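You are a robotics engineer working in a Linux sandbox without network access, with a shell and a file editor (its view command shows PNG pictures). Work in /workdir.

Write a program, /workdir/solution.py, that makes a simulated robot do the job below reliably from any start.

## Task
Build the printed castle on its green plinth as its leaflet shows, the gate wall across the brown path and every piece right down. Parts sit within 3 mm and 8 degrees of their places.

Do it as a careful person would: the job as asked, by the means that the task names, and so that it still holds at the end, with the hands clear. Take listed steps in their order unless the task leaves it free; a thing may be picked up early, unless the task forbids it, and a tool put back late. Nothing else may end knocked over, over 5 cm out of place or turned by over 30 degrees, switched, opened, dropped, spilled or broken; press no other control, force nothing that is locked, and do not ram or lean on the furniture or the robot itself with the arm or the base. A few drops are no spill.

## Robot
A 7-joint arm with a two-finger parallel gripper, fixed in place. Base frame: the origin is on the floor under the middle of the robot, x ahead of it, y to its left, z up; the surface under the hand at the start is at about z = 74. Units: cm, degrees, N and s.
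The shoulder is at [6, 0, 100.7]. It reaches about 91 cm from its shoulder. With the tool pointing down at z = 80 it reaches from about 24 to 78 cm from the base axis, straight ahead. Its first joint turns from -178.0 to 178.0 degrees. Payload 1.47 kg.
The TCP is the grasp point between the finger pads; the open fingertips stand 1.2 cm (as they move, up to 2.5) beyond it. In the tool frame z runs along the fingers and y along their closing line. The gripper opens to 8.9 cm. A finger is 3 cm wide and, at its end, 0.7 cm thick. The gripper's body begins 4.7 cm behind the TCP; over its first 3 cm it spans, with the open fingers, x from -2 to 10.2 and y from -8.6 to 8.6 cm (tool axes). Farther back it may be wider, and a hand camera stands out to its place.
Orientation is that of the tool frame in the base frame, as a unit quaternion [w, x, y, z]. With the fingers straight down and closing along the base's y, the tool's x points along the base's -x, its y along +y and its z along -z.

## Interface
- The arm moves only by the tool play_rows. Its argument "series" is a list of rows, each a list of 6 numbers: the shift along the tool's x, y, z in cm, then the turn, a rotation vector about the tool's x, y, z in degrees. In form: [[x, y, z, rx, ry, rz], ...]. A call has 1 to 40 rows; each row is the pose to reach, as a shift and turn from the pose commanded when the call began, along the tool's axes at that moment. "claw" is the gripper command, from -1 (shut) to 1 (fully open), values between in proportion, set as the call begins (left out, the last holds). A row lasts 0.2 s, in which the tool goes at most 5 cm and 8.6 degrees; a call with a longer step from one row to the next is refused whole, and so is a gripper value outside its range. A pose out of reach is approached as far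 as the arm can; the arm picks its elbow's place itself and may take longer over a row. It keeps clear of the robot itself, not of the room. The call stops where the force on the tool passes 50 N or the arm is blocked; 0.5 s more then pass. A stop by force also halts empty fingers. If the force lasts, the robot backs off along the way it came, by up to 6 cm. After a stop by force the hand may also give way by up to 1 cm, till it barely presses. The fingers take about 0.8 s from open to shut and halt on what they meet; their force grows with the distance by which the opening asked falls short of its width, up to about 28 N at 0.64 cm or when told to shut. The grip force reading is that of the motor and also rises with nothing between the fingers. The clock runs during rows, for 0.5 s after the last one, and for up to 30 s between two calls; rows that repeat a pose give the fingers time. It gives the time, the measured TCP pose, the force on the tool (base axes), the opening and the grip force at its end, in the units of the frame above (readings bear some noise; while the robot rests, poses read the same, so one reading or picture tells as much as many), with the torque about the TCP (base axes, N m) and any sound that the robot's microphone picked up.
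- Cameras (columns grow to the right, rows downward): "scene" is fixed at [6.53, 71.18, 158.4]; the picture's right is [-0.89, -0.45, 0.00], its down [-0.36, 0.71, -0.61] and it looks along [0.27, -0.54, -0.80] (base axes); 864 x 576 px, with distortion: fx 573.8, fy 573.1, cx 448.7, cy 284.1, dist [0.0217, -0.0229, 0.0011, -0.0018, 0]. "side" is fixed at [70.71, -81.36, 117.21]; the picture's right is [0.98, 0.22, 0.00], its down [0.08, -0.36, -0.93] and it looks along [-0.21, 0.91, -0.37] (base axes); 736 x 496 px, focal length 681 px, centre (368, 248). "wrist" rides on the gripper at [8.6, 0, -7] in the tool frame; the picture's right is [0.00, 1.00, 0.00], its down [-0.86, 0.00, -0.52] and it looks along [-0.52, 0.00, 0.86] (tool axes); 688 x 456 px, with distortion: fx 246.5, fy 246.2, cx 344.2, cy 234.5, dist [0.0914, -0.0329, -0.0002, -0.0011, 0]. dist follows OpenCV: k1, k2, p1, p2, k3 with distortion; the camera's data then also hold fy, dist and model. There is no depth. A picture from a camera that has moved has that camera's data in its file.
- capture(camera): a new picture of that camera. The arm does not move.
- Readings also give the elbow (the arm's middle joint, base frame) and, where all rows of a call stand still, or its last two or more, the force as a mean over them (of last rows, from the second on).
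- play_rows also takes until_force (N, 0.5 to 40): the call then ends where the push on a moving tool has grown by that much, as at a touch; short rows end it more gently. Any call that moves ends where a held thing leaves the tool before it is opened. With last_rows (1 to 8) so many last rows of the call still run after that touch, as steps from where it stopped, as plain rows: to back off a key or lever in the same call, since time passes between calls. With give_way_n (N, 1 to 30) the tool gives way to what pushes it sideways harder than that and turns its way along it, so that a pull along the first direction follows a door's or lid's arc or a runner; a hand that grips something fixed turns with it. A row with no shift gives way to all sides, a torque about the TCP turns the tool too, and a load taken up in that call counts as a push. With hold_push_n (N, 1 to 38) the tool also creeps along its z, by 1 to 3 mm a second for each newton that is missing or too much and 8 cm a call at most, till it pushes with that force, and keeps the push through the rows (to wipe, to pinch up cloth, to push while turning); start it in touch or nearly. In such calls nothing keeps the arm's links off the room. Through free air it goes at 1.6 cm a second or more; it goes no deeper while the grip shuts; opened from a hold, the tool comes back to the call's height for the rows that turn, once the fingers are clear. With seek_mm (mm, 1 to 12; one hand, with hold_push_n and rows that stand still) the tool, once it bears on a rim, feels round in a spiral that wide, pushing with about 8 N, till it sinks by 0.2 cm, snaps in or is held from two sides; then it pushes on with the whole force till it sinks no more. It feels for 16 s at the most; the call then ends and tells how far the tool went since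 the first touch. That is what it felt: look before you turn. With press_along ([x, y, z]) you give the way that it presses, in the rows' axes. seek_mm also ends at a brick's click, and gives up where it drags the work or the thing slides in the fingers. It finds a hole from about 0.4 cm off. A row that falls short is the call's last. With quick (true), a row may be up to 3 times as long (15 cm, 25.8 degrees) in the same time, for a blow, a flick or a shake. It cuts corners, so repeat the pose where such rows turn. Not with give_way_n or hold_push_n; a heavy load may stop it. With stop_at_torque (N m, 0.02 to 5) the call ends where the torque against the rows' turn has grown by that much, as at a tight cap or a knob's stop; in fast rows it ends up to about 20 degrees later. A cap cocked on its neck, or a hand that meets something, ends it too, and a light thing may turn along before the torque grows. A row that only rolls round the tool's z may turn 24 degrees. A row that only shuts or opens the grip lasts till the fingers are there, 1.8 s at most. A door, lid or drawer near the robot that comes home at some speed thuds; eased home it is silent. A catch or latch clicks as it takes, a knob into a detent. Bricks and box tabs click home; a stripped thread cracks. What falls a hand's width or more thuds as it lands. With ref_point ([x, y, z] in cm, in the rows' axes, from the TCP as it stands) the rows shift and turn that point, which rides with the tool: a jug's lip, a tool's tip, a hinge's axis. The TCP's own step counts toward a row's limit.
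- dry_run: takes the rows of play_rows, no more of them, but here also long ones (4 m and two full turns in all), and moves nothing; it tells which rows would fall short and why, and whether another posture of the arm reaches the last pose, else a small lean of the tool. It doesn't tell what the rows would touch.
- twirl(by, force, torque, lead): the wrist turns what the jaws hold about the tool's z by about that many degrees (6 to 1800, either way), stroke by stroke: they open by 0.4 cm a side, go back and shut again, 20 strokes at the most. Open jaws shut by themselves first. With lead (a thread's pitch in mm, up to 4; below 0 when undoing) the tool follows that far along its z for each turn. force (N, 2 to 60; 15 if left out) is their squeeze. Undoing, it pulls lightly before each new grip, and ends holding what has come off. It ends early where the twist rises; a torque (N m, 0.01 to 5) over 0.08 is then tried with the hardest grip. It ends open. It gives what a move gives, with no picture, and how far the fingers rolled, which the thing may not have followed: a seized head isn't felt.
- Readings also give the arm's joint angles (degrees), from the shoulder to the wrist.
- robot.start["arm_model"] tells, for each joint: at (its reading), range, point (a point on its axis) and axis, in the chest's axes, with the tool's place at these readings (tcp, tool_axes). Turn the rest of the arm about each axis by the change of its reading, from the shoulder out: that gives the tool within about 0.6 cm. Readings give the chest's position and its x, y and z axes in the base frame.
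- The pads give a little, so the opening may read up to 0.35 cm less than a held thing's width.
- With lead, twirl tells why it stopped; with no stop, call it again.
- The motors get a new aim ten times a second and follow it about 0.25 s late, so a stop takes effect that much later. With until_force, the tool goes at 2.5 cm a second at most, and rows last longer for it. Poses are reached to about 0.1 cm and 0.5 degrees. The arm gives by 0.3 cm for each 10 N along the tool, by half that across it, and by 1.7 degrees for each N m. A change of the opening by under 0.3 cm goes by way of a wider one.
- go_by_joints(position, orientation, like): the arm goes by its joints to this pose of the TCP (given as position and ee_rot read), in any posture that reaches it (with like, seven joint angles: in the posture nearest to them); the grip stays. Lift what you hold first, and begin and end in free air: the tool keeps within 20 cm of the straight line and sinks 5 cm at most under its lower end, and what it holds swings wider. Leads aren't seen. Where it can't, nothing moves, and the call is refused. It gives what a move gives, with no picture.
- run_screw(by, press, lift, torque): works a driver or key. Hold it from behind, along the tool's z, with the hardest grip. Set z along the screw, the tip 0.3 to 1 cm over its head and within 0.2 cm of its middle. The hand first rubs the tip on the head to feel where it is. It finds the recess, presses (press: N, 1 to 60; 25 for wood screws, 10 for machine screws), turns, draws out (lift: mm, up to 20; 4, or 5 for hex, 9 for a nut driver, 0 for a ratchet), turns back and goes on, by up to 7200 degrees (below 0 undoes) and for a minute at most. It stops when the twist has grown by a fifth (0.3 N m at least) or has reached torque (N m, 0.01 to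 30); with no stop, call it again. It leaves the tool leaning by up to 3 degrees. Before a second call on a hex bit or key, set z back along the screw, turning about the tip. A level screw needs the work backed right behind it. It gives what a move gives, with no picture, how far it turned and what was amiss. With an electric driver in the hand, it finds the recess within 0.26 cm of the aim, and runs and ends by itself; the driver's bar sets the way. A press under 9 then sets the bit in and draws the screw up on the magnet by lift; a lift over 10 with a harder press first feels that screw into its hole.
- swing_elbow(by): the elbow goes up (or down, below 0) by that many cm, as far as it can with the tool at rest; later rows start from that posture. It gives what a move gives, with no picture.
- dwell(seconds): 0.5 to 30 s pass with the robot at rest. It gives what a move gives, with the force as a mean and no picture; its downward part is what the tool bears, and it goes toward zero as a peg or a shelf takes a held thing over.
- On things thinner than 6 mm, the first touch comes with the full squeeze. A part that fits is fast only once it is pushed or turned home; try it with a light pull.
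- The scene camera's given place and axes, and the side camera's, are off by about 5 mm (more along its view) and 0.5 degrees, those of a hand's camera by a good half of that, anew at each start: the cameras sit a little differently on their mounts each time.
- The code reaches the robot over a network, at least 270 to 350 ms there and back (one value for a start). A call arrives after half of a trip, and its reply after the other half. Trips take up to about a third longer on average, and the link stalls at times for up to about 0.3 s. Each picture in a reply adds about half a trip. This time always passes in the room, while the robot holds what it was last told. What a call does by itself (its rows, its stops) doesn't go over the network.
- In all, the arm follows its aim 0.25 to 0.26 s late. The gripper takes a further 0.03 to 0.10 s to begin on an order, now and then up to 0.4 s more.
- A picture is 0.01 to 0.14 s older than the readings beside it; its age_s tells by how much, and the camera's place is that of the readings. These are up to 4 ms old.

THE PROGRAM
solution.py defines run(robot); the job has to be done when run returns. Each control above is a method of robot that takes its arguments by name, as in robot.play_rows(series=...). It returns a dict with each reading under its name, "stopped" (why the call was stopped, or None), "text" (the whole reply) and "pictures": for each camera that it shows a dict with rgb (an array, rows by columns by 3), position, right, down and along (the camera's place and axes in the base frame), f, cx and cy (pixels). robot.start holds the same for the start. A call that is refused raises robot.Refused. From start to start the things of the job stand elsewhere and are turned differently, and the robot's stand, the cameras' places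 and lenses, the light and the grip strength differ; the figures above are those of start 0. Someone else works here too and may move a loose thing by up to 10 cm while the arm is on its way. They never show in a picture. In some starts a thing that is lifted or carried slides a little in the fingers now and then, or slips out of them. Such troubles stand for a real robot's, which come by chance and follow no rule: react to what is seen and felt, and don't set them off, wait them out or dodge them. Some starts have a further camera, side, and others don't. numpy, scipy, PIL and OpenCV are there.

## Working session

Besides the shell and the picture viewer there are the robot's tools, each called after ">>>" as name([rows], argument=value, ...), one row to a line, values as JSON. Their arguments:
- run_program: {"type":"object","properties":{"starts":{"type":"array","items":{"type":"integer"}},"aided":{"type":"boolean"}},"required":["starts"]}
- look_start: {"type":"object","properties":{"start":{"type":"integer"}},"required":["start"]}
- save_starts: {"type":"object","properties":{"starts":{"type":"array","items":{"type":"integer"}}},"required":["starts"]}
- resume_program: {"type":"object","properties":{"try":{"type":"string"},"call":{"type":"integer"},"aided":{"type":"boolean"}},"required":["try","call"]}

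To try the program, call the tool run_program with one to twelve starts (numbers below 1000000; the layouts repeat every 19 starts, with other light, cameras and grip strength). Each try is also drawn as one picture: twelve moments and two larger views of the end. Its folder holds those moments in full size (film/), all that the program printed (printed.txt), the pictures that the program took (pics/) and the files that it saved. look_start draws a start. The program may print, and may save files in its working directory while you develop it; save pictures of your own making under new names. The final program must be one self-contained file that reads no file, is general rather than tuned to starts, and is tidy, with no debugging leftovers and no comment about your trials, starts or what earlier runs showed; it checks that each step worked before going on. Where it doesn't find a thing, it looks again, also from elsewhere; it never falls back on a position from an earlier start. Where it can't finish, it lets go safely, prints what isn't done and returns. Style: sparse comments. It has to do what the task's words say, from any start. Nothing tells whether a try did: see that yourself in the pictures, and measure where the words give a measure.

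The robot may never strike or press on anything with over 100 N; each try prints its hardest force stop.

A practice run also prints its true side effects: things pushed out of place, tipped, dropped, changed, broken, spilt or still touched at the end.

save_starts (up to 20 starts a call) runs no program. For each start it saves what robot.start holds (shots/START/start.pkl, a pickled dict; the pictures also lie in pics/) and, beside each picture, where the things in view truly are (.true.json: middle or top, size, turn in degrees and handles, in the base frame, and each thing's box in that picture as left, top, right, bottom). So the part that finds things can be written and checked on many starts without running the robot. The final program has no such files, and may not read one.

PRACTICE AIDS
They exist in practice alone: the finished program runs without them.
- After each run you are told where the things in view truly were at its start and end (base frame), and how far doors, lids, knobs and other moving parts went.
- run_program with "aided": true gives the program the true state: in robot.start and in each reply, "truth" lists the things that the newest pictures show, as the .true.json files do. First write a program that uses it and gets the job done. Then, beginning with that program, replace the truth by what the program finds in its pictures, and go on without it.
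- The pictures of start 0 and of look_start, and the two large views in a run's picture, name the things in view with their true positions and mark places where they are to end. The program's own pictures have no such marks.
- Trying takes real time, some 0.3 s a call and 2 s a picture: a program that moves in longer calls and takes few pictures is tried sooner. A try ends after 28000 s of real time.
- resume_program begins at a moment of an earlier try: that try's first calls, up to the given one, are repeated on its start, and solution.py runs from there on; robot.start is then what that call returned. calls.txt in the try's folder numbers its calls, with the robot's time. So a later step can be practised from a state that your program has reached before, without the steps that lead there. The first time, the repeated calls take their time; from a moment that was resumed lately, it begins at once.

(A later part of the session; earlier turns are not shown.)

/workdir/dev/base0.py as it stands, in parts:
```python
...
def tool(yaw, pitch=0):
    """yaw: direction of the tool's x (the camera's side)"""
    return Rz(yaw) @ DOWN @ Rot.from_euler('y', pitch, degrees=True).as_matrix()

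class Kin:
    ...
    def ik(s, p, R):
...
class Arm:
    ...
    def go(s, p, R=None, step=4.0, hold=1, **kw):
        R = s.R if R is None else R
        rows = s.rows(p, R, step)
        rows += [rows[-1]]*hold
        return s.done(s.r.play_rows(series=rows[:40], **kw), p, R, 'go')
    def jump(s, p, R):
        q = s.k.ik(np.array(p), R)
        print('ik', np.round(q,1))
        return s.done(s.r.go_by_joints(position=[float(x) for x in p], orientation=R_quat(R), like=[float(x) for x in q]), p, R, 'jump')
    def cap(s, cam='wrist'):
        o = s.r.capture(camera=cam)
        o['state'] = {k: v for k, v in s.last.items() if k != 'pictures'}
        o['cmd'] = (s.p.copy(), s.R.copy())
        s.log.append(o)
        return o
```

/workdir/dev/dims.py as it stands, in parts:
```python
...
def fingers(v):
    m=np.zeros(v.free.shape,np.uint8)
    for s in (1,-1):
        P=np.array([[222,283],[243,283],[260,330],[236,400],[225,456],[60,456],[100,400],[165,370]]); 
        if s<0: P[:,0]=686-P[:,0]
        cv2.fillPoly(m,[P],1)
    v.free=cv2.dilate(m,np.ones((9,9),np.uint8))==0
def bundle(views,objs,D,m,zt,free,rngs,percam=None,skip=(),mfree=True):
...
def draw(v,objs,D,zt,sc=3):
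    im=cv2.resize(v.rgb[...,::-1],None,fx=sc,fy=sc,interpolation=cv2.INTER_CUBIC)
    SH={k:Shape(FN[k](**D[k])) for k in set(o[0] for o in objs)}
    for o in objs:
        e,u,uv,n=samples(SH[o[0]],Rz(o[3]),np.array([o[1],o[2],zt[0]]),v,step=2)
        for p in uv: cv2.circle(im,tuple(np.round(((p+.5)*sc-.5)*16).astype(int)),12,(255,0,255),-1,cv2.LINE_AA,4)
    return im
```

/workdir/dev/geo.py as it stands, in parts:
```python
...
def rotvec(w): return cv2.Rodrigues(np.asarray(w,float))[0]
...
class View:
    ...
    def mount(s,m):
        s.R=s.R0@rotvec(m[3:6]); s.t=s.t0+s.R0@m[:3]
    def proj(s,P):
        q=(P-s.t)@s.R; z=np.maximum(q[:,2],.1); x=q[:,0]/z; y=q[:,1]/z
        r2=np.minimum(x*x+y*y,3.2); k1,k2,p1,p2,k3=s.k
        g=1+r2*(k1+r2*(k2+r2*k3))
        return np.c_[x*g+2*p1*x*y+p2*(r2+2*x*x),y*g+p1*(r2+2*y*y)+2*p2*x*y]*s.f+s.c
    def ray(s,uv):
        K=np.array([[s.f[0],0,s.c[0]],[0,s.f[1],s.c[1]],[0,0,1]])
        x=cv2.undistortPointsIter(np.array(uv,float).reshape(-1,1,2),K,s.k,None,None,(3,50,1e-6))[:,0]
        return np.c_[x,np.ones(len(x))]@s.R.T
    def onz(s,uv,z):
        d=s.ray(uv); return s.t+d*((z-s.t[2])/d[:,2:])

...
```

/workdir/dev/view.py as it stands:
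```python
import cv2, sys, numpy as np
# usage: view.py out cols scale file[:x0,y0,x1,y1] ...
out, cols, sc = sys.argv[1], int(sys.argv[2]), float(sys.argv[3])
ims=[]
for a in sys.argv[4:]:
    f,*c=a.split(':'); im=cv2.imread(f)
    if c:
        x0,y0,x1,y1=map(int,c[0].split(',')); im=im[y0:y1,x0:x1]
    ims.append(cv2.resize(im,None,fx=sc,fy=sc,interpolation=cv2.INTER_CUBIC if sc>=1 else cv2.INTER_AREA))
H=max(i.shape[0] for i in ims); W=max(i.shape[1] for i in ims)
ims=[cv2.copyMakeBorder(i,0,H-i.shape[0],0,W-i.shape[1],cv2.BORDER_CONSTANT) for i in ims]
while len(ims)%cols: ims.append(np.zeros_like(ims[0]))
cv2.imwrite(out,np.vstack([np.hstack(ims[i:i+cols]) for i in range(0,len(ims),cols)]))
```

```bash
cd /workdir; cat > dev/e2.py <<'EOF'
def run(robot):
    a = Arm(robot)
    def look(target, yaw, dist, pitch=0, tag=''):
        R = tool(yaw, pitch)
        ax = R @ np.array([-0.517, 0, 0.856])
        c = np.array(target) - ax * dist
        p = c - R @ np.array([8.6, 0, -7])
        if a.k.ik(np.r_[p[:2],max(92,p[2])],R) is None or a.k.ik(p,R) is None:
            print('no ik', target, yaw); return
        try:
            if a.p[2]<92: a.go([a.p[0], a.p[1], 92])
            a.jump([p[0], p[1], max(p[2], 92)], R)
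            a.go(p, R)
            o = a.cap(); o['tag']=tag
        except robot.Refused as e:
            print('refused', e)
    rs=np.random.RandomState(0)
    for yaw in (45,135,-45,-135):
        look([52.7, 18.7, 75.6], yaw, 18, 0,'plinth')
        p0=a.p.copy()
        for k in range(5):
            a.go(p0+rs.uniform(-1,1,3)*(.15 if k<3 else 1.5), hold=2); a.cap()['tag']='plinth'
    look([52.7, 18.7, 75.6], 45, 22, 20,'plinth')
    look([52.7, 18.7, 75.6], 45, 22, -20,'plinth')
    look([60, -12, 76], -140, 15,-5,'flag')
    look([60, -12, 76], -60, 15,-5,'flag')
    look([31, 34, 75], 0, 14,10,'batt')
    look([31, 34, 75], 100, 16,-10,'batt')
    look([16, 36, 77], 60, 17,-15,'turret')
    look([16, 36, 77], 150, 17,-15,'turret')
    look([77, -19, 76], 130, 16, -12,'storey')
    look([77, -19, 76], -150, 16, -12,'storey')
    look([84, -3, 76], -150, 18, -25,'roof')
    look([83, 0, 76], -120, 18, -25,'roof')
    look([45, 45, 88], 60, 30,0,'')
    look([60, -30, 76], -20, 25,0,'fingers')
    for c in (.6,.3,0,-.3,-.6,-.85,-1):
        a.go(a.p, hold=4, claw=c); a.cap()['tag']='fingers'
    for yaw in (13,-77):
        a.jump([55,-45,100],tool(yaw))
        for c in (1,0,-1):
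            a.go(a.p, hold=4, claw=c); a.cap('side')['tag']='side'
    pickle.dump(a.log, open('log.pkl', 'wb'))
EOF
cat dev/base0.py dev/e2.py > solution.py
```

```text
(no output)
```

>>> run_program(starts=[0])

```text
start 0: the program ran to its end; ended at 194 s after 135 calls; force stops 0; side effects: none; picture: runs/005_start0/film.png
truly, at the start (base frame, cm): castle plinth middle [52.7, 18.7, 75.3], turned -45.0 degrees; round tower middle [57.8, 33.9, 77.9], turned -142.0 degrees; tower battlement middle [31.3, 44.1, 75.2], turned -144.0 degrees; pointed turret middle [33.2, 22.5, 77.0], turned 98.0 degrees; round tower middle [36.4, 10.1, 77.9], turned -122.0 degrees; tower battlement middle [27.2, 30.8, 75.2], turned 112.0 degrees; pointed turret middle [15.8, 31.5, 77.0], turned 42.0 degrees; round tower middle [39.7, 48.3, 77.9], turned -69.0 degrees; tower battlement middle [36.0, 34.4, 75.2], turned 120.0 degrees; pointed turret middle [19.4, 47.3, 77.0], turned -81.0 degrees; round tower middle [48.6, 41.0, 77.9], turned -91.0 degrees; tower battlement middle [32.8, 56.2, 75.2], turned -174.0 degrees; pointed turret middle [8.7, 37.2, 77.0], turned -121.0 degrees; plain wall middle [64.4, -8.7, 76.6], turned 127.0 degrees; plain wall middle [68.6, -2.7, 76.6], turned 124.0 degrees; plain wall middle [74.9, 12.0, 76.6], turned 79.0 degrees
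truly, at the end (base frame, cm): castle plinth middle [52.7, 18.7, 75.3], turned -45.0 degrees; round tower middle [57.8, 33.9, 77.9], turned -142.0 degrees; tower battlement middle [31.3, 44.1, 75.2], turned -144.0 degrees; pointed turret middle [33.2, 22.5, 77.0], turned 98.0 degrees; round tower middle [36.4, 10.1, 77.9], turned -122.0 degrees; tower battlement middle [27.2, 30.8, 75.2], turned 112.0 degrees; pointed turret middle [15.8, 31.5, 77.0], turned 42.0 degrees; round tower middle [39.7, 48.3, 77.9], turned -69.0 degrees; tower battlement middle [36.0, 34.4, 75.2], turned 120.0 degrees; pointed turret middle [19.4, 47.3, 77.0], turned -81.0 degrees; round tower middle [48.6, 41.0, 77.9], turned -91.0 degrees; tower battlement middle [32.8, 56.2, 75.2], turned -174.0 degrees; pointed turret middle [8.7, 37.2, 77.0], turned -121.0 degrees; plain wall middle [64.4, -8.7, 76.6], turned 127.0 degrees; plain wall middle [68.6, -2.7, 76.6], turned 124.0 degrees; plain wall middle [74.9, 12.0, 76.6], turned 79.0 degrees
4.06 -31.48  90.4 ] err [-0.01  0.14  0.03] [ 0.11 -0.02  0.04] None F [0.1, 1.1, 0.4] T [-0.01, 0.01, -0.02] op 5.78 0.1 [-29.6, 42.0, 2.0, 67.1, -1.3, 71.0, -7.7]
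go 159.6 [ 64.06 -31.48  90.4 ] err [-0.01  0.14  0.03] [ 0.11 -0.02  0.04] None F [0.3, -0.8, 0.5] T [-0.02, 0.0, 0.0] op 4.46 0.0 [-29.6, 42.0, 2.0, 67.1, -1.3, 71.0, -7.7]
go 162.1 [ 64.06 -31.48  90.4 ] err [-0.01  0.14  0.03] [ 0.11 -0.02  0.04] None F [0.4, -0.4, 0.2] T [-0.01, -0.02, 0.01] op 3.06 0.0 [-29.6, 42.0, 2.0, 67.1, -1.3, 71.0, -7.7]
go 164.6 [ 64.06 -31.48  90.4 ] err [-0.01  0.14  0.03] [ 0.11 -0.02  0.04] None F [0.8, -0.9, 0.0] T [0.0, 0.02, -0.01] op 1.82 0.1 [-29.6, 42.0, 2.0, 67.1, -1.3, 71.0, -7.7]
go 167.3 [ 64.06 -31.48  90.4 ] err [-0.01  0.14  0.03] [ 0.11 -0.02  0.04] None F [-0.2, -0.1, -0.2] T [-0.03, -0.03, -0.01] op 0.57 0.1 [-29.6, 42.0, 2.0, 67.1, -1.3, 71.0, -7.7]
go 169.9 [ 64.06 -31.48  90.4 ] err [-0.01  0.14  0.03] [ 0.11 -0.02  0.04] None F [-0.2, 0.0, -0.3] T [0.0, 0.02, 0.01] op 0.02 22.6 [-29.6, 42.0, 2.0, 67.1, -1.3, 71.0, -7.7]
ik [-42.6  45.4   0.   45.7   0.   88.9 -55.6]
jump 173.0 [ 55 -45 100] err [ 0.01 -0.01 -0.03] [-0.13  0.1   0.14] None F [0.1, 0.7, -0.1] T [0.01, -0.03, 0.02] op 0.02 23.0 [-43.7, 45.2, 2.6, 46.1, -1.8, 88.6, -54.8]
go 176.5 [ 55. -45. 100.] err [-0.02 -0.03 -0.03] [-0.13  0.1   0.14] None F [-0.5, 0.0, 0.3] T [0.04, 0.02, 0.0] op 8.87 0.1 [-43.8, 45.1, 2.5, 46.2, -1.8, 88.6, -54.8]
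go 179.2 [ 55. -45. 100.] err [-0.01 -0.02 -0.01] [-0.13  0.1   0.14] None F [-0.6, 0.3, 0.2] T [0.0, -0.03, 0.02] op 4.46 0.1 [-43.7, 45.1, 2.5, 46.1, -1.8, 88.6, -54.8]
go 181.9 [ 55. -45. 100.] err [-0.01 -0.02 -0.02] [-0.13  0.1   0.14] None F [-0.9, 0.1, 0.0] T [0.0, 0.0, 0.0] op 0.0 21.9 [-43.7, 45.1, 2.5, 46.1, -1.8, 88.6, -54.8]
ik [-42.6  45.4   0.   45.7   0.   88.9  34.4]
jump 185.2 [ 55 -45 100] err [0.02 0.03 0.01] [ 0.    0.   -0.07] None F [0.7, -0.5, -0.1] T [0.0, 0.02, 0.01] op 0.0 21.7 [-41.4, 45.3, -2.4, 45.7, 1.7, 88.9, 33.7]
go 187.8 [ 55. -45. 100.] err [0.   0.02 0.01] [ 0.    0.   -0.07] None F [0.0, -0.6, -0.1] T [0.0, 0.01, -0.04] op 8.87 0.0 [-41.4, 45.3, -2.5, 45.7, 1.7, 88.9, 33.8]
go 190.8 [ 55. -45. 100.] err [0.   0.02 0.01] [ 0.    0.   -0.07] None F [0.0, 0.0, -0.4] T [0.0, -0.01, -0.03] op 4.39 0.1 [-41.4, 45.3, -2.5, 45.7, 1.7, 88.9, 33.8]
go 193.5 [ 55. -45. 100.] err [0.   0.02 0.01] [ 0.    0.   -0.07] None F [-1.3, -0.6, -0.2] T [0.02, -0.02, -0.01] op 0.0 22.5 [-41.4, 45.3, -2.5, 45.7, 1.7, 88.9, 33.8]
```

```bash
cd /workdir; d=$(ls -d runs/* | tail -1); echo $d; grep -v '^go\|^jump\|^ik' $d/printed.txt | head -40; python3 - <<EOF
import pickle,cv2,numpy as np
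L=pickle.load(open('$d/log.pkl','rb'))
print([(i,o['tag'],o['state']['opening']) for i,o in enumerate(L)])
for i,o in enumerate(L): cv2.imwrite(f'/tmp/p{i}.png',list(o['pictures'].values())[0]['rgb'][...,::-1])
EOF
```

```text
runs/005_start0
no ik [45, 45, 88] 60
[(0, 'plinth', 8.87), (1, 'plinth', 8.87), (2, 'plinth', 8.87), (3, 'plinth', 8.87), (4, 'plinth', 8.87), (5, 'plinth', 8.87), (6, 'plinth', 8.87), (7, 'plinth', 8.87), (8, 'plinth', 8.87), (9, 'plinth', 8.87), (10, 'plinth', 8.87), (11, 'plinth', 8.87), (12, 'plinth', 8.87), (13, 'plinth', 8.87), (14, 'plinth', 8.87), (15, 'plinth', 8.87), (16, 'plinth', 8.87), (17, 'plinth', 8.87), (18, 'plinth', 8.87), (19, 'plinth', 8.87), (20, 'plinth', 8.87), (21, 'plinth', 8.87), (22, 'plinth', 8.87), (23, 'plinth', 8.87), (24, 'plinth', 8.87), (25, 'plinth', 8.87), (26, 'flag', 8.87), (27, 'flag', 8.87), (28, 'batt', 8.87), (29, 'batt', 8.87), (30, 'turret', 8.87), (31, 'turret', 8.87), (32, 'storey', 8.87), (33, 'storey', 8.87), (34, 'roof', 8.87), (35, 'roof', 8.87), (36, 'fingers', 8.87), (37, 'fingers', 7.06), (38, 'fingers', 5.78), (39, 'fingers', 4.46), (40, 'fingers', 3.06), (41, 'fingers', 1.82), (42, 'fingers', 0.57), (43, 'fingers', 0.02), (44, 'side', 8.87), (45, 'side', 4.46), (46, 'side', 0.0), (47, 'side', 8.87), (48, 'side', 4.39), (49, 'side', 0.0)]
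```

```bash
cd /workdir; ls /tmp/p*.png | wc -l; python3 dev/view.py v/a.jpg 4 0.7 /tmp/p{26,27,28,29,30,31,32,33,34,35,36,37,39,41,42,43}.png; python3 dev/view.py v/b.jpg 3 1 /tmp/p{44,45,46,47,48,49}.png:0,0,560,496
```

```text
50
```

View /workdir/v/a.jpg

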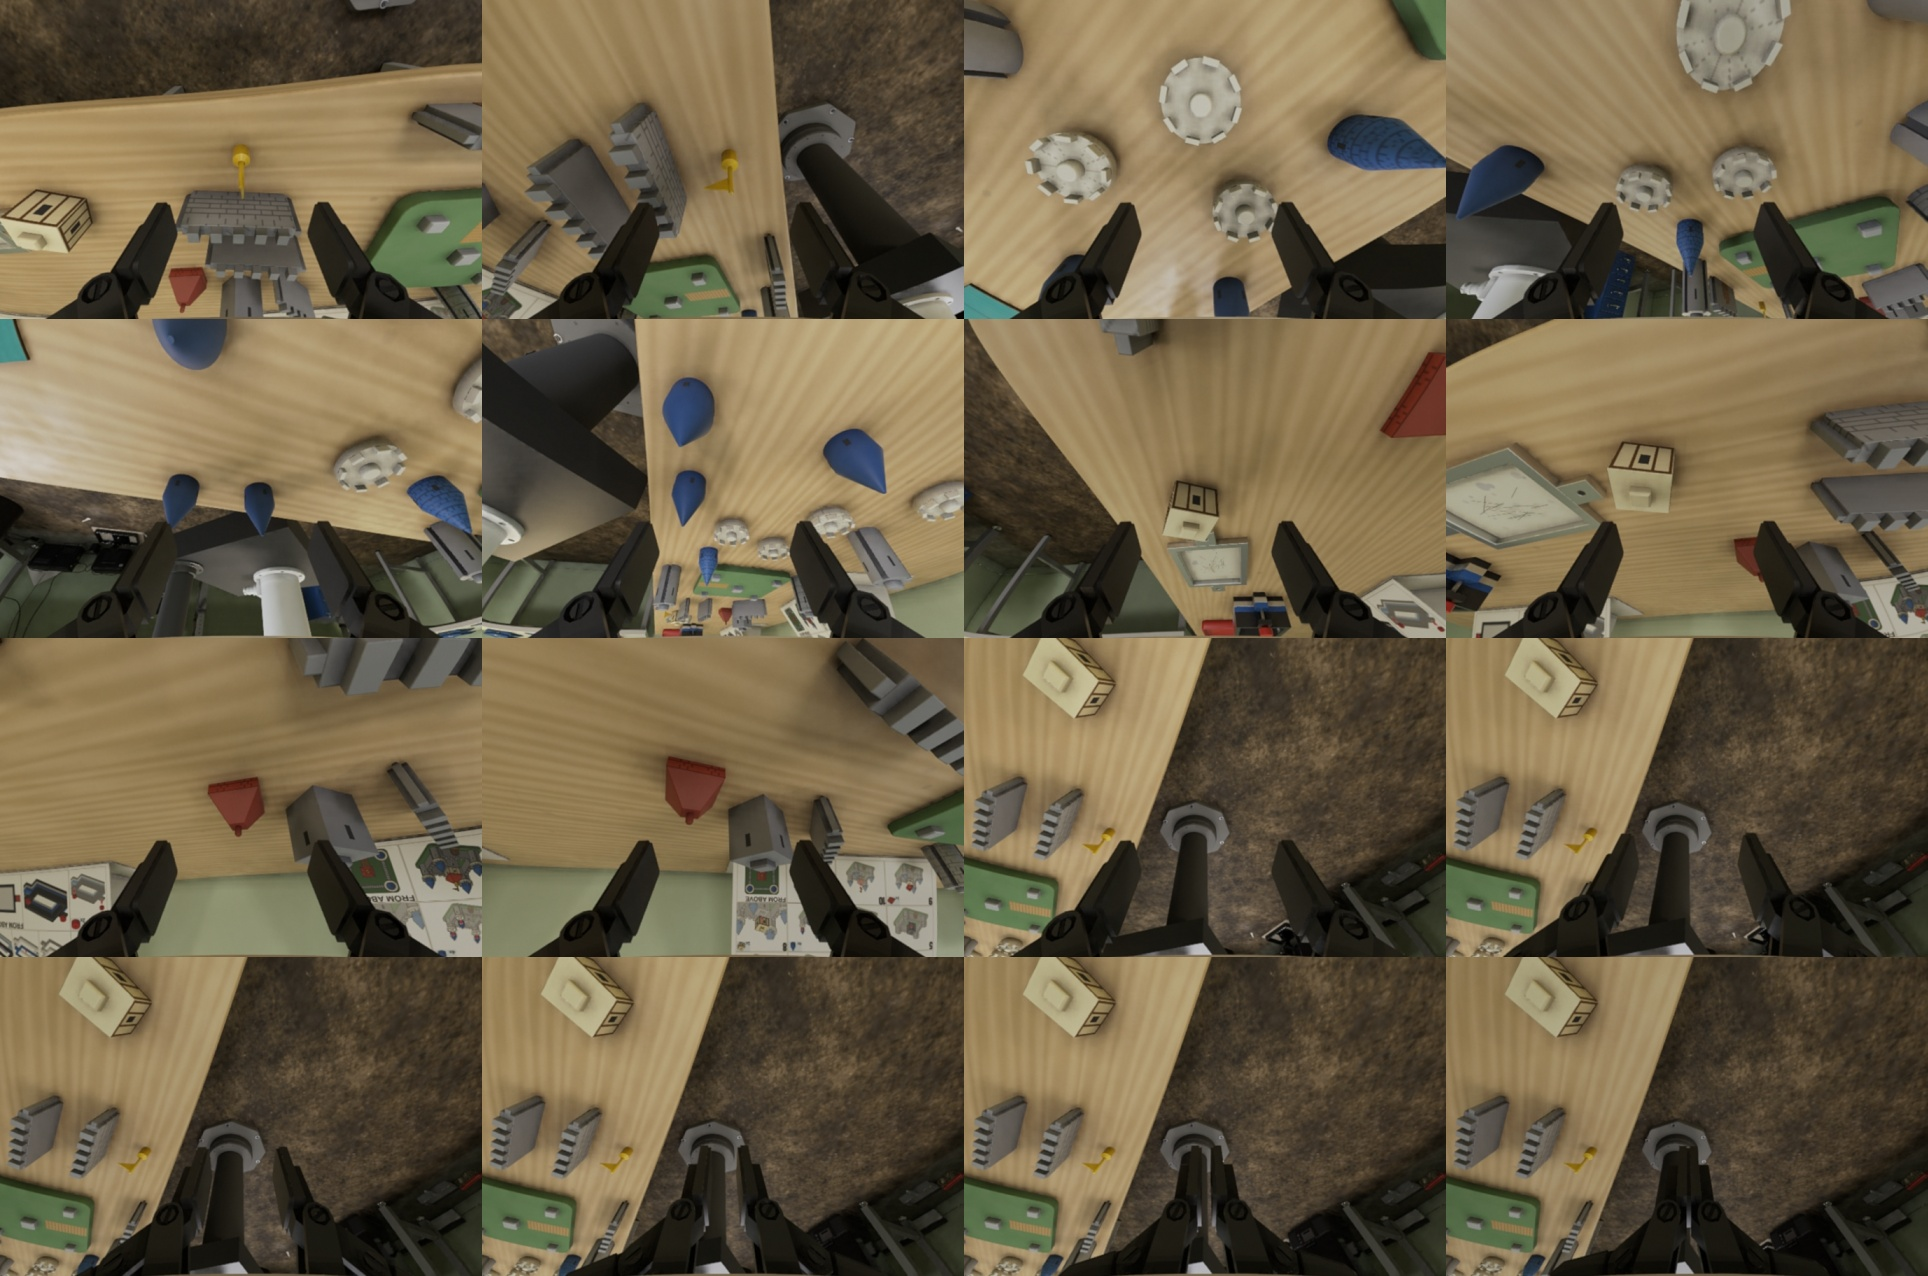

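View /workdir/v/b.jpg

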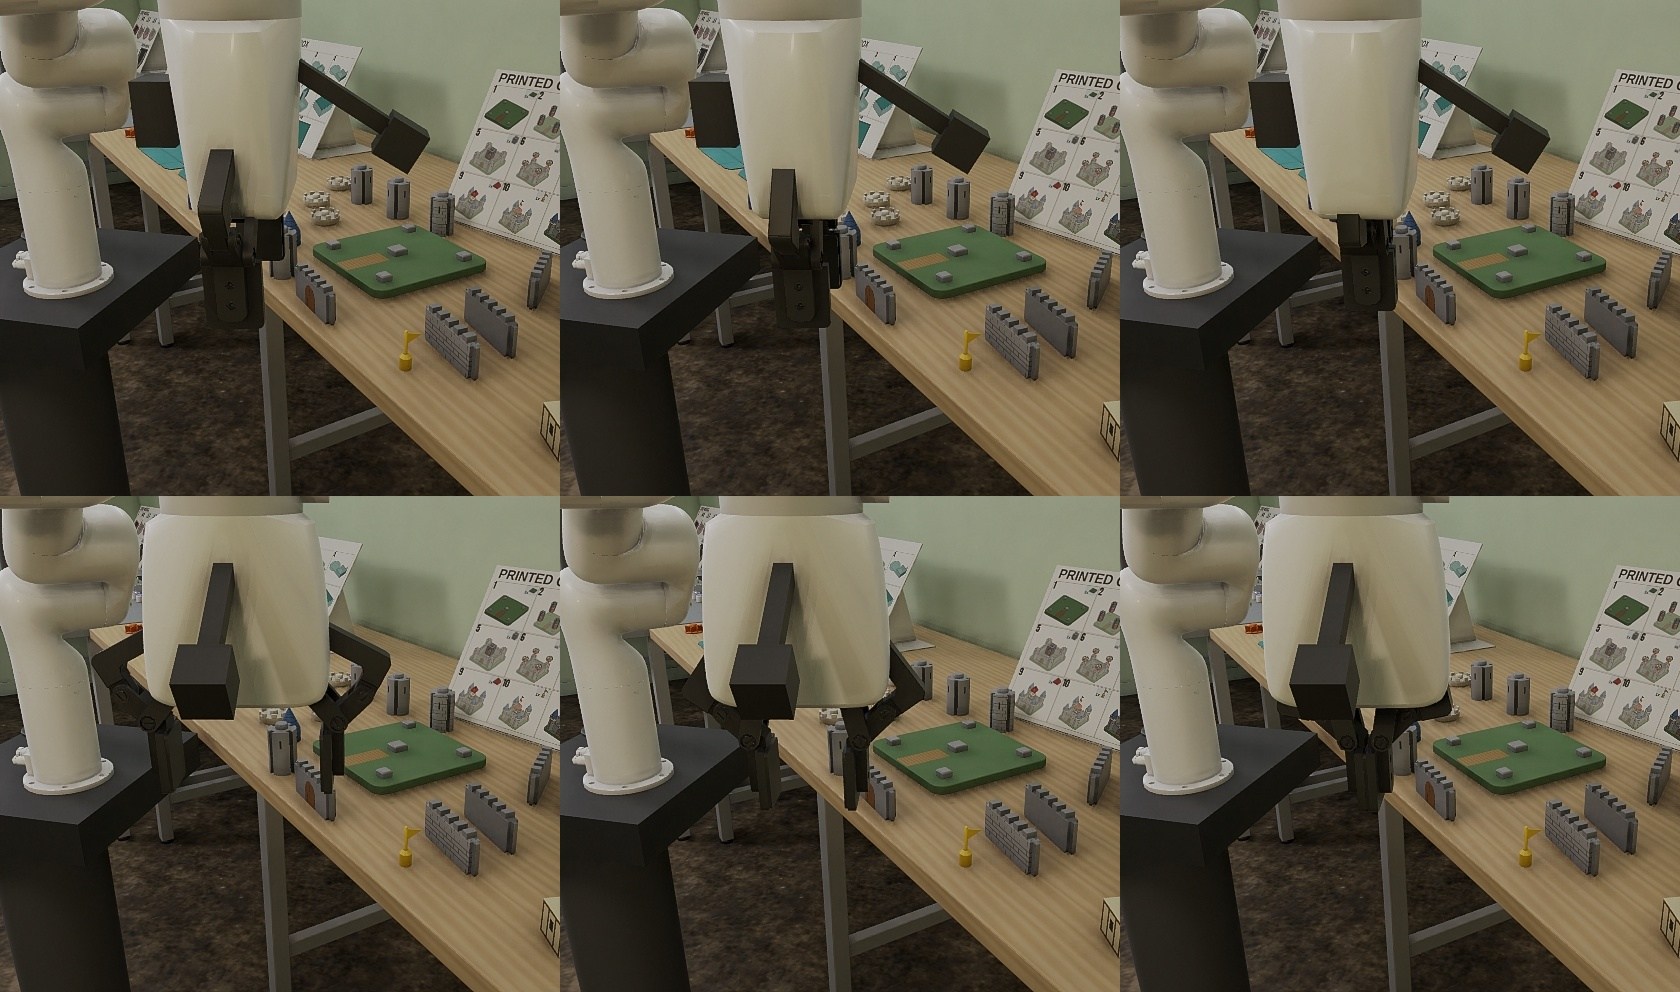

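```bash
cd /workdir; cat > /tmp/t.py <<'EOF'
exec(open('/workdir/dev/dims.py').read())
L=pickle.load(open('runs/005_start0/log.pkl','rb'))
ims=[]
S=30
for i in (47,48,49,44):
    o=L[i]; v=View(o['pictures']['side']); p,R=o['cmd']
    u,z=np.meshgrid(np.arange(-12,12,1/S) if i!=44 else np.arange(-9,15,1/S),np.arange(-17,4,1/S))
    P=np.stack([0*u+1.0,u,z],-1) if i!=44 else np.stack([u,0*u,z],-1)
    uv=v.proj(P.reshape(-1,3)@R.T+p).reshape(*u.shape,2).astype(np.float32)
    im=cv2.remap(v.rgb[...,::-1],uv[...,0],uv[...,1],cv2.INTER_CUBIC)
    im=(255*(im/255.)**.55).astype(np.uint8)
    for k in range(0,25,1):
        c=(0,0,255) if k==(12 if i!=44 else 9) else (255,200,0)
        if k%2==(0 if i!=44 else 1): cv2.line(im,(k*S,0),(k*S,2000),c,1)
        if k%2==1: cv2.line(im,(0,k*S),(2000,k*S),(0,0,255) if k==17 else (255,200,0),1)
    ims.append(im)
cv2.imwrite('v/a.jpg',np.vstack([np.hstack(ims[:2]),np.hstack(ims[2:])]))
EOF
python3 /tmp/t.py
cat > /tmp/t2.py <<'EOF'
exec(open('/workdir/dev/dims.py').read())
L1=pickle.load(open('runs/004_start0/log.pkl','rb'))[2:]
L=pickle.load(open('runs/005_start0/log.pkl','rb'))[:36]
views=[View(o['pictures']['wrist']) for o in L]
for v in views: fingers(v)
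objs,D,m,zt,_=pickle.load(open('/tmp/f1.pkl','rb'))
D['plinth'].update(h=1.6,s=7.5,pc=1.2,ph=1.,p=.9)
objs=objs[:1]
pc=np.zeros((26,6))
bundle(views[:26],objs,D,m,zt,{},[4,4,3,3,2,2],pc)
bundle(views[:26],objs,D,m,zt,{'plinth':['cr','h','s','p','pc','ph','c']},[2,2,1.5,1.5,1.5,1.5],pc)
print(objs,{a:round(float(b),3) for a,b in D['plinth'].items()})
q2R=lambda q:Rot.from_quat([q[1],q[2],q[3],q[0]]).as_matrix()
T=[]
for o,v,c in zip(L,views,pc):
    v.mount(m+c); p,R=o['cmd']; st=o['state']
    look=lambda R,t:t+R@[0,-2,16]
    Rn=np.array([[0,1,0],[-.8558,0,-.5173],[-.5173,0,.8558]]).T; Rn=Rn/np.linalg.norm(Rn,axis=0)
    true=look(v.R,v.t); v.mount(m); cam=look(v.R,v.t)
    def of(p,R): return look(R@Rn@rotvec(m[3:]),p+R@[8.6,0,-7]+R@Rn@m[:3])
    T.append(np.r_[cam-true,of(p,R)-true,of(np.array(st['position']),q2R(st['ee_rot']))-true])
T=np.array(T); print(T.round(2)); print(T.std(0).round(3))
pickle.dump((objs,D,m,zt,pc),open('/tmp/f2.pkl','wb'))
EOF
python3 /tmp/t2.py
```

```text
4 rms 1.043 inl 0.72 [-0.021 -0.236 -0.168] [ 0.27 -0.11  0.22] [74.]
4 rms 0.794 inl 0.84 [-0.02  -0.275 -0.182] [ 0.2  -0.12  0.26] [74.]
3 rms 0.594 inl 0.83 [-0.02  -0.297 -0.19 ] [ 0.17 -0.12  0.29] [74.]
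3 rms 0.546 inl 0.86 [-0.018 -0.307 -0.193] [ 0.15 -0.13  0.3 ] [74.]
2 rms 0.421 inl 0.79 [-0.025 -0.307 -0.196] [ 0.15 -0.11  0.27] [74.]
2 rms 0.408 inl 0.8 [-0.025 -0.306 -0.197] [ 0.15 -0.11  0.27] [74.]
2 rms 0.407 inl 0.8 [-0.027 -0.237 -0.27 ] [ 0.25 -0.11  0.26] [74.]
2 rms 0.361 inl 0.82 [-0.027 -0.21  -0.307] [ 0.26 -0.11  0.27] [74.]
1.5 rms 0.307 inl 0.77 [-0.028 -0.199 -0.318] [ 0.27 -0.1   0.26] [74.]
1.5 rms 0.303 inl 0.77 [-0.028 -0.192 -0.327] [ 0.28 -0.1   0.26] [74.]
1.5 rms 0.3 inl 0.77 [-0.027 -0.189 -0.33 ] [ 0.28 -0.11  0.27] [74.]
1.5 rms 0.299 inl 0.77 [-0.027 -0.188 -0.332] [ 0.28 -0.1   0.26] [74.]
[['plinth', np.float64(52.6605578968711), np.float64(18.687614912151957), np.float64(-45.10913937894989)]] {'a': 10.6, 'cr': 2.04, 'h': 1.726, 's': 7.512, 'p': 0.895, 'pc': 1.2, 'ph': 1.051, 'c': 0.149, 'pw': 1.5, 'p0': 2.5}
[[ 0.   -0.    0.01 -0.   -0.04  0.   -0.   -0.01 -0.  ]
 [ 0.   -0.01  0.    0.05 -0.07  0.02  0.    0.04  0.03]
 [ 0.   -0.   -0.01  0.01 -0.06  0.03  0.    0.04  0.04]
 [ 0.02 -0.03  0.02  0.02 -0.02  0.02 -0.01  0.02  0.04]
 [ 0.01  0.01 -0.   -0.04 -0.08  0.06  0.01  0.04  0.05]
 [-0.01 -0.   -0.   -0.02 -0.04  0.03  0.01  0.03  0.03]
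 [-0.02  0.01 -0.01  0.03  0.02  0.08  0.02  0.01  0.01]
 [-0.01  0.   -0.01 -0.01  0.03  0.04  0.04  0.04  0.03]
 [ 0.01 -0.    0.    0.04  0.07  0.08  0.05  0.03  0.02]
 [ 0.01 -0.01  0.   -0.    0.04  0.02  0.07  0.05  0.04]
 [-0.03  0.   -0.03  0.05  0.03  0.03  0.05  0.06  0.03]
 [ 0.01 -0.02  0.    0.06  0.02  0.02  0.03  0.    0.02]
 [-0.01  0.   -0.   -0.01  0.08 -0.01 -0.01  0.07  0.  ]
 [-0.01 -0.02  0.   -0.03  0.07  0.06  0.    0.07  0.02]
 [-0.    0.01 -0.01 -0.02  0.06 -0.01  0.01  0.09  0.04]
 [-0.   -0.   -0.01  0.    0.    0.01  0.08 -0.04  0.03]
 [-0.01  0.    0.   -0.02  0.05  0.01  0.    0.07  0.04]
 [ 0.02 -0.01  0.01  0.03  0.    0.05 -0.    0.06  0.01]
 [-0.02 -0.01  0.    0.12 -0.04  0.08  0.06  0.09  0.01]
 [ 0.03 -0.   -0.    0.13 -0.03  0.05  0.04  0.08  0.04]
 [ 0.    0.   -0.    0.11  0.05  0.09  0.05  0.09  0.02]
 [-0.   -0.   -0.    0.12 -0.03  0.03  0.06  0.09  0.01]
 [-0.   -0.01  0.    0.05 -0.02  0.04  0.04  0.07  0.02]
 [ 0.02  0.01  0.    0.08  0.02  0.02  0.06  0.11  0.06]
 [-0.04 -0.04 -0.03 -0.02  0.07  0.04 -0.05  0.02 -0.02]
 [ 0.05  0.05  0.01  0.06  0.05 -0.05 -0.    0.05 -0.02]]
[0.018 0.015 0.011 0.049 0.047 0.031 0.03  0.034 0.018]
```

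View /workdir/v/a.jpg

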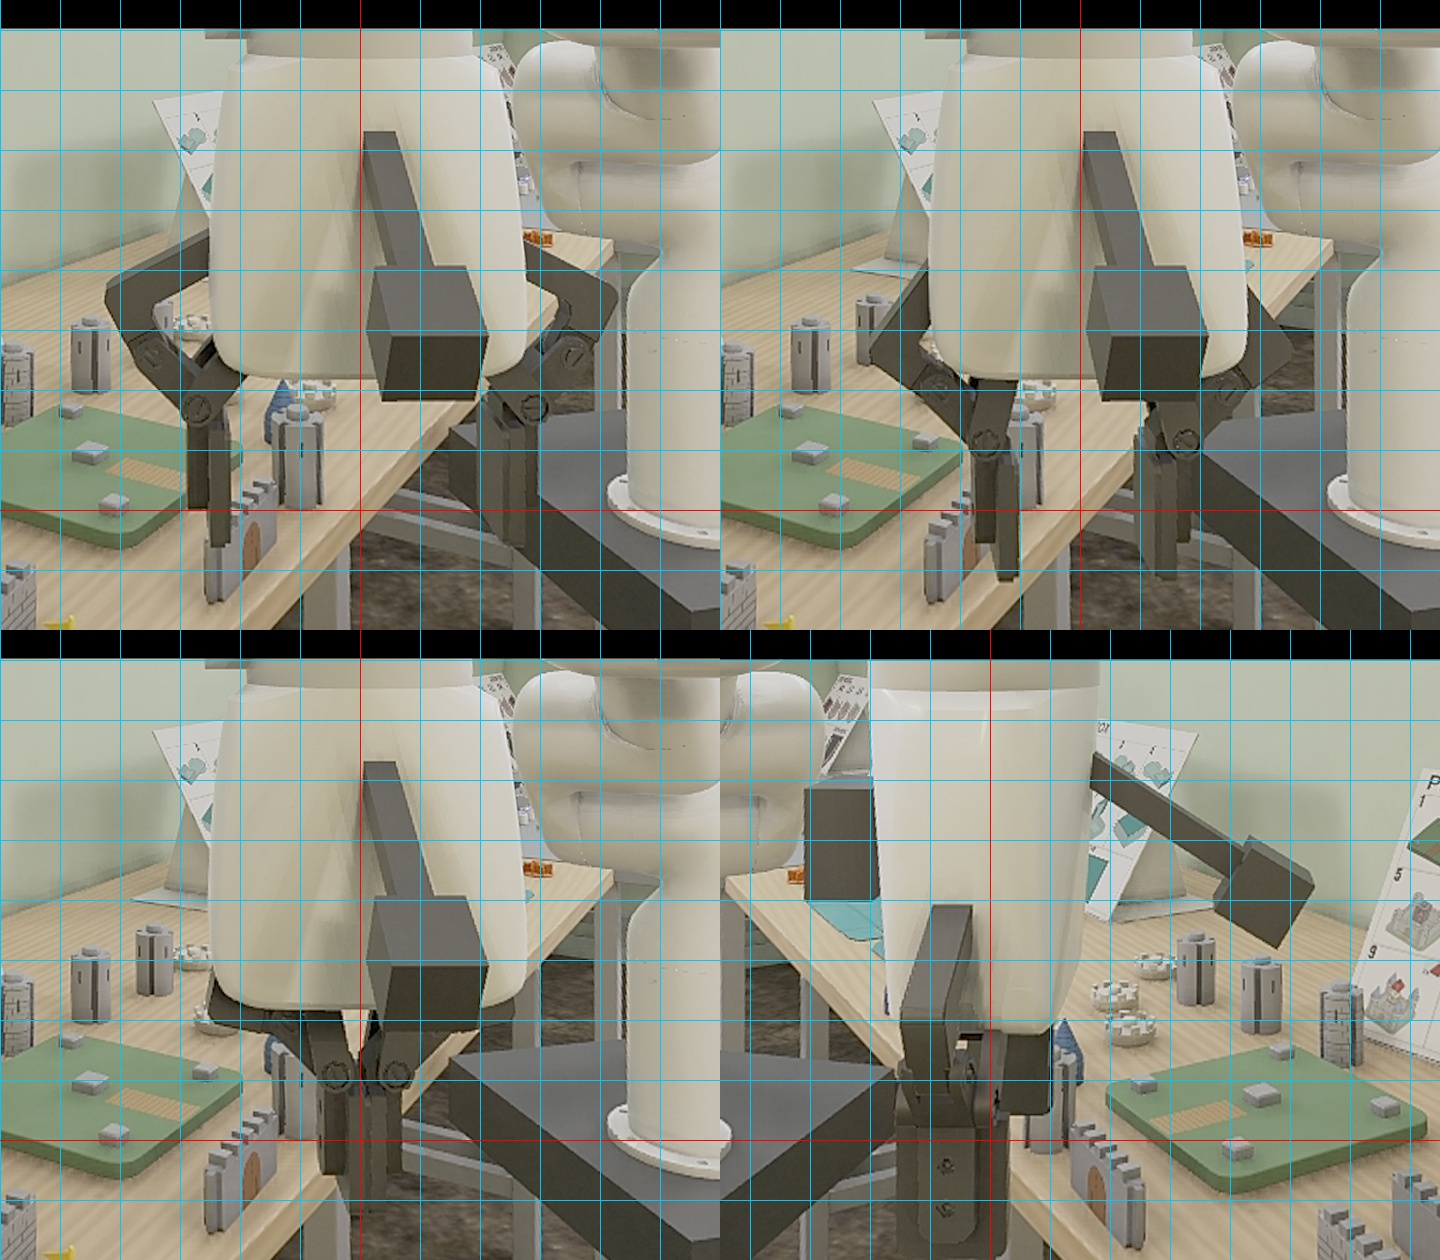

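```bash
cd /workdir; cat > /tmp/t2.py <<'EOF'
exec(open('/workdir/dev/dims.py').read())
L1=pickle.load(open('runs/004_start0/log.pkl','rb'))[2:]
L=pickle.load(open('runs/005_start0/log.pkl','rb'))
L=L1+L[0:24:6]+L[24:37]
views=[View(o['pictures']['wrist']) for o in L]
for v in views: fingers(v)
objs,D,m,zt,_=pickle.load(open('/tmp/f1.pkl','rb'))
m=np.array([-.025,-.3,-.2,*np.radians([.15,-.11,.27])])
D['plinth'].update(h=1.6,s=7.5,pc=1.2,ph=1.,p=.9); D['tower'].update(h=7.,ph=.8,r=2.2,gb=1.5,p=1.)
pc=np.zeros((len(views),6))
bundle(views,objs,D,m,zt,{},[4,3,3,2,2,2,2,1.5,1.5,1.5],pc)
print(np.c_[pc[:,:3],np.degrees(pc[:,3:])].round(2))
print([[o[0]]+[round(float(x),2) for x in o[1:]] for o in objs])
pickle.dump((objs,D,m,zt,pc,L),open('/tmp/f3.pkl','wb'))
def tri(rs):
    A=0;b=0
    for i,uv in rs:
        d=views[i].ray([uv])[0]; d/=np.linalg.norm(d); M=np.eye(3)-np.outer(d,d); A=A+M; b=b+M@views[i].t
    return np.linalg.solve(A,b)
v=views[8]
print('roof',v.onz([[231,192],[290,182],[312,226]],74),v.onz([[225,202],[289,190],[311,231]],74.9))
print('keep',v.onz([[365,204],[419,218],[343,239]],74), v.onz([[371,273],[437,286],[344,304]],80.5))
print('storey',views[10].onz([[323,207],[375,220]],74),views[10].onz([[319,241],[379,252],[306,277]],77.6))
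EOF
python3 /tmp/t2.py
```

```text
4 rms 0.939 inl 0.75 [-0.042 -0.282 -0.192] [ 0.21 -0.08  0.2 ] [74.]
3 rms 0.589 inl 0.79 [-0.052 -0.28  -0.181] [ 0.22 -0.05  0.18] [74.]
3 rms 0.543 inl 0.82 [-0.057 -0.283 -0.172] [ 0.22 -0.03  0.17] [74.]
2 rms 0.401 inl 0.77 [-0.059 -0.284 -0.169] [ 0.22 -0.03  0.16] [74.]
2 rms 0.382 inl 0.78 [-0.059 -0.284 -0.167] [ 0.22 -0.02  0.16] [74.]
2 rms 0.377 inl 0.79 [-0.06  -0.284 -0.167] [ 0.22 -0.02  0.17] [74.]
2 rms 0.376 inl 0.79 [-0.06  -0.284 -0.166] [ 0.22 -0.02  0.17] [74.]
1.5 rms 0.319 inl 0.73 [-0.06  -0.285 -0.168] [ 0.22 -0.02  0.17] [74.]
1.5 rms 0.317 inl 0.74 [-0.059 -0.285 -0.168] [ 0.22 -0.02  0.17] [74.]
1.5 rms 0.317 inl 0.74 [-0.058 -0.285 -0.168] [ 0.22 -0.03  0.17] [74.]
[[ 0.   -0.02 -0.02 -0.03 -0.06  0.03]
 [ 0.02 -0.03  0.02  0.05  0.05 -0.06]
 [-0.02  0.03  0.07  0.02  0.01 -0.01]
 [ 0.02  0.02  0.    0.02 -0.02  0.04]
 [-0.01  0.03 -0.03 -0.02 -0.01 -0.02]
 [ 0.03  0.01  0.01  0.01  0.02 -0.01]
 [ 0.03 -0.02 -0.01 -0.05 -0.02  0.  ]
 [-0.02  0.01 -0.02  0.03  0.01 -0.02]
 [-0.01  0.   -0.01  0.    0.01 -0.03]
 [-0.02  0.01  0.03  0.03  0.    0.05]
 [-0.02  0.02  0.02 -0.01 -0.   -0.01]
 [ 0.03 -0.02 -0.03  0.01  0.01 -0.01]
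 [-0.01  0.01 -0.01 -0.01 -0.04 -0.03]
 [-0.   -0.   -0.04 -0.01  0.01 -0.03]
 [-0.01  0.01 -0.02 -0.02  0.05  0.06]
 [ 0.02  0.01 -0.01  0.05 -0.01  0.02]
 [ 0.01 -0.01 -0.04 -0.02 -0.06  0.03]
 [-0.01 -0.02  0.05 -0.07 -0.   -0.01]
 [ 0.01 -0.02 -0.02  0.01  0.    0.  ]
 [ 0.    0.01 -0.02  0.04  0.03 -0.02]
 [ 0.    0.01 -0.03 -0.01  0.04 -0.02]
 [-0.02 -0.04  0.    0.03 -0.   -0.04]
 [ 0.    0.    0.    0.    0.    0.  ]
 [ 0.    0.    0.    0.    0.    0.  ]
 [-0.02  0.01  0.01  0.01 -0.   -0.01]
 [-0.02  0.01  0.02  0.01 -0.02  0.01]
 [-0.02 -0.    0.03 -0.02  0.01  0.03]
 [ 0.02 -0.02  0.05 -0.07 -0.01  0.06]
 [ 0.   -0.01  0.    0.01  0.01 -0.01]]
[['plinth', 52.63, 18.69, -45.0], ['tower', 57.83, 33.98, -141.36], ['tower', 39.66, 48.27, -68.75], ['tower', 48.52, 40.98, -90.52], ['wall', 64.36, -8.8, 126.73], ['wall', 68.58, -2.74, 124.25], ['wall', 74.89, 11.95, 79.01]]
roof [[83.52521985 -6.79127852 74.        ]
 [80.32515046 -3.25201667 74.        ]
 [84.12361463  0.20814094 74.        ]] [[83.82880288 -6.92003722 74.9       ]
 [80.29972293 -3.21463349 74.9       ]
 [83.7931498   0.04334423 74.9       ]]
keep [[79.42915766  2.87294087 74.        ]
 [78.5315143   7.91310419 74.        ]
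 [84.40907941  3.61238685 74.        ]] [[79.41042511  2.89662598 80.5       ]
 [78.57085639  7.93063857 80.5       ]
 [84.5541092   3.79173069 80.5       ]]
storey [[ 75.17591942 -21.65015877  74.        ]
 [ 79.36002404 -19.97683915  74.        ]] [[ 75.18377694 -21.77985346  77.6       ]
 [ 79.2652743  -19.91742556  77.6       ]
 [ 76.94047222 -26.02114684  77.6       ]]
```

```bash
cd /workdir; cat > /tmp/t2.py <<'EOF'
exec(open('/workdir/dev/dims.py').read())
objs,D,m,zt,pc,L=pickle.load(open('/tmp/f3.pkl','rb'))
views=[View(o['pictures']['wrist']) for o in L]
for v in views: fingers(v)
objs+=[['roof',83.8,-3.3,42],['keep',81.5,5.85,9.7],['storey',78.15,-22.95,23],['flag',59.5,-12.5,45],
 ['batt',31.3,44.1,-144+22.5],['batt',27.2,30.8,112+22.5],['batt',36,34.4,120+22.5],['batt',32.8,56.2,-174+22.5],
 ['turret',33.2,22.5,98],['turret',15.8,31.5,42],['turret',19.4,47.3,-81],['turret',8.7,37.2,-121]]
D['roof'].update(a=2.5); D['keep'].update(a=2.55); D['storey'].update(a=2.25)
bundle(views,objs,D,m,zt,{},[4,3,3],pc,mfree=False)
fr={'plinth':['cr','h','s','p','pc','ph'],'tower':['r','g','gb','h','p','ph'],'wall':['a','t','h','tl','tw','th','mh','mw','ms'],
 'batt':['r','h','p','ph','mr','mt','mw','mh','r0'],'turret':['r','h','top'],'keep':['a','h','p','ph'],'storey':['a','h','p','ph'],'roof':['a','h','b','h2','p','ph'],'flag':['r','h','h2','p','top','z0','z1','l','zt']}
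bundle(views,objs,D,m,zt,fr,[4,4,4,3,3,3,3,2,2,2,2,1.5,1.5,1.5],pc,mfree=False)
print([[o[0]]+[round(float(x),2) for x in o[1:]] for o in objs])
for k in fr: print(k,{a:round(float(b),3) for a,b in D[k].items()})
pickle.dump((objs,D,m,zt,pc,L),open('/tmp/f4.pkl','wb'))
T=[]
for j,vi in [(7,27),(7,26),(8,26),(9,25),(9,28),(10,19),(10,11),(11,20),(12,20),(13,21),(15,20),(17,23)]:
    v=views[vi]; o=objs[j]; c=v.proj(np.array([[o[1],o[2],76.]]))[0].astype(int)
    im=cv2.copyMakeBorder(draw(v,[o],D,zt,4),300,300,300,300,0); T.append(im[c[1]*4+60:c[1]*4+540,c[0]*4+60:c[0]*4+540])
cv2.imwrite('v/a.jpg',np.vstack([np.hstack(T[i:i+4]) for i in (0,4,8)]))
EOF
python3 /tmp/t2.py | tail -12
```

```text
1.5 rms 0.313 inl 0.68 [-0.058 -0.285 -0.168] [ 0.22 -0.03  0.17] [74.]
1.5 rms 0.311 inl 0.68 [-0.058 -0.285 -0.168] [ 0.22 -0.03  0.17] [74.]
[['plinth', 52.65, 18.69, -45.01], ['tower', 57.82, 33.91, -141.96], ['tower', 39.65, 48.25, -68.9], ['tower', 48.52, 40.94, -90.5], ['wall', 64.37, -8.78, 126.73], ['wall', 68.58, -2.73, 124.28], ['wall', 74.9, 11.96, 79.01], ['roof', 83.73, -3.31, 43.03], ['keep', 81.41, 5.71, 9.81], ['storey', 78.02, -22.89, 22.32], ['flag', 59.53, -12.49, 43.02], ['batt', 31.29, 44.02, -121.56], ['batt', 27.14, 30.76, 134.17], ['batt', 35.94, 34.37, 142.36], ['batt', 32.74, 56.2, -150.69], ['turret', 33.18, 22.44, 98.66], ['turret', 15.74, 31.47, 55.01], ['turret', 19.39, 47.31, -72.91], ['turret', 8.65, 37.19, -129.19]]
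plinth {'a': 10.6, 'cr': 2.044, 'h': 1.521, 's': 7.512, 'p': 0.896, 'pc': 1.201, 'ph': 1.055, 'c': 0.15, 'pw': 1.5, 'p0': 2.5}
tower {'r': 2.202, 'g': 0.332, 'gb': 1.563, 'h': 6.999, 'p': 0.992, 'ph': 0.814, 'c': 0.15}
wall {'a': 5.238, 't': 0.691, 'h': 4.421, 'tl': 5.863, 'tw': 0.281, 'th': 4.376, 'mh': 5.187, 'mw': 0.49, 'ms': 2.001}
batt {'r': 2.713, 'h': 1.489, 'p': 0.801, 'ph': 0.8, 'c': 0.15, 'mr': 2.495, 'mt': 0.194, 'mw': 0.457, 'mh': 2.178, 'r0': 2.658, 'h0': 0.6}
turret {'r': 1.788, 'h': 2.412, 'top': 6.143, 'rt': 0.05}
keep {'a': 2.585, 'h': 6.571, 'p': 1.001, 'ph': 0.813, 'c': 0.15}
storey {'a': 2.315, 'h': 3.717, 'p': 0.792, 'ph': 0.803, 'c': 0.15}
roof {'a': 2.47, 'h': 0.848, 'b': 0.432, 'h2': 3.827, 'p': 0.293, 'ph': 0.82, 'c': 0.12}
flag {'r': 0.738, 'h': 1.58, 'h2': 1.7, 'p': 0.21, 'top': 1.942, 'z0': 3.356, 'z1': 4.668, 'l': 2.18, 'zt': 4.019, 't': 0.07}
```

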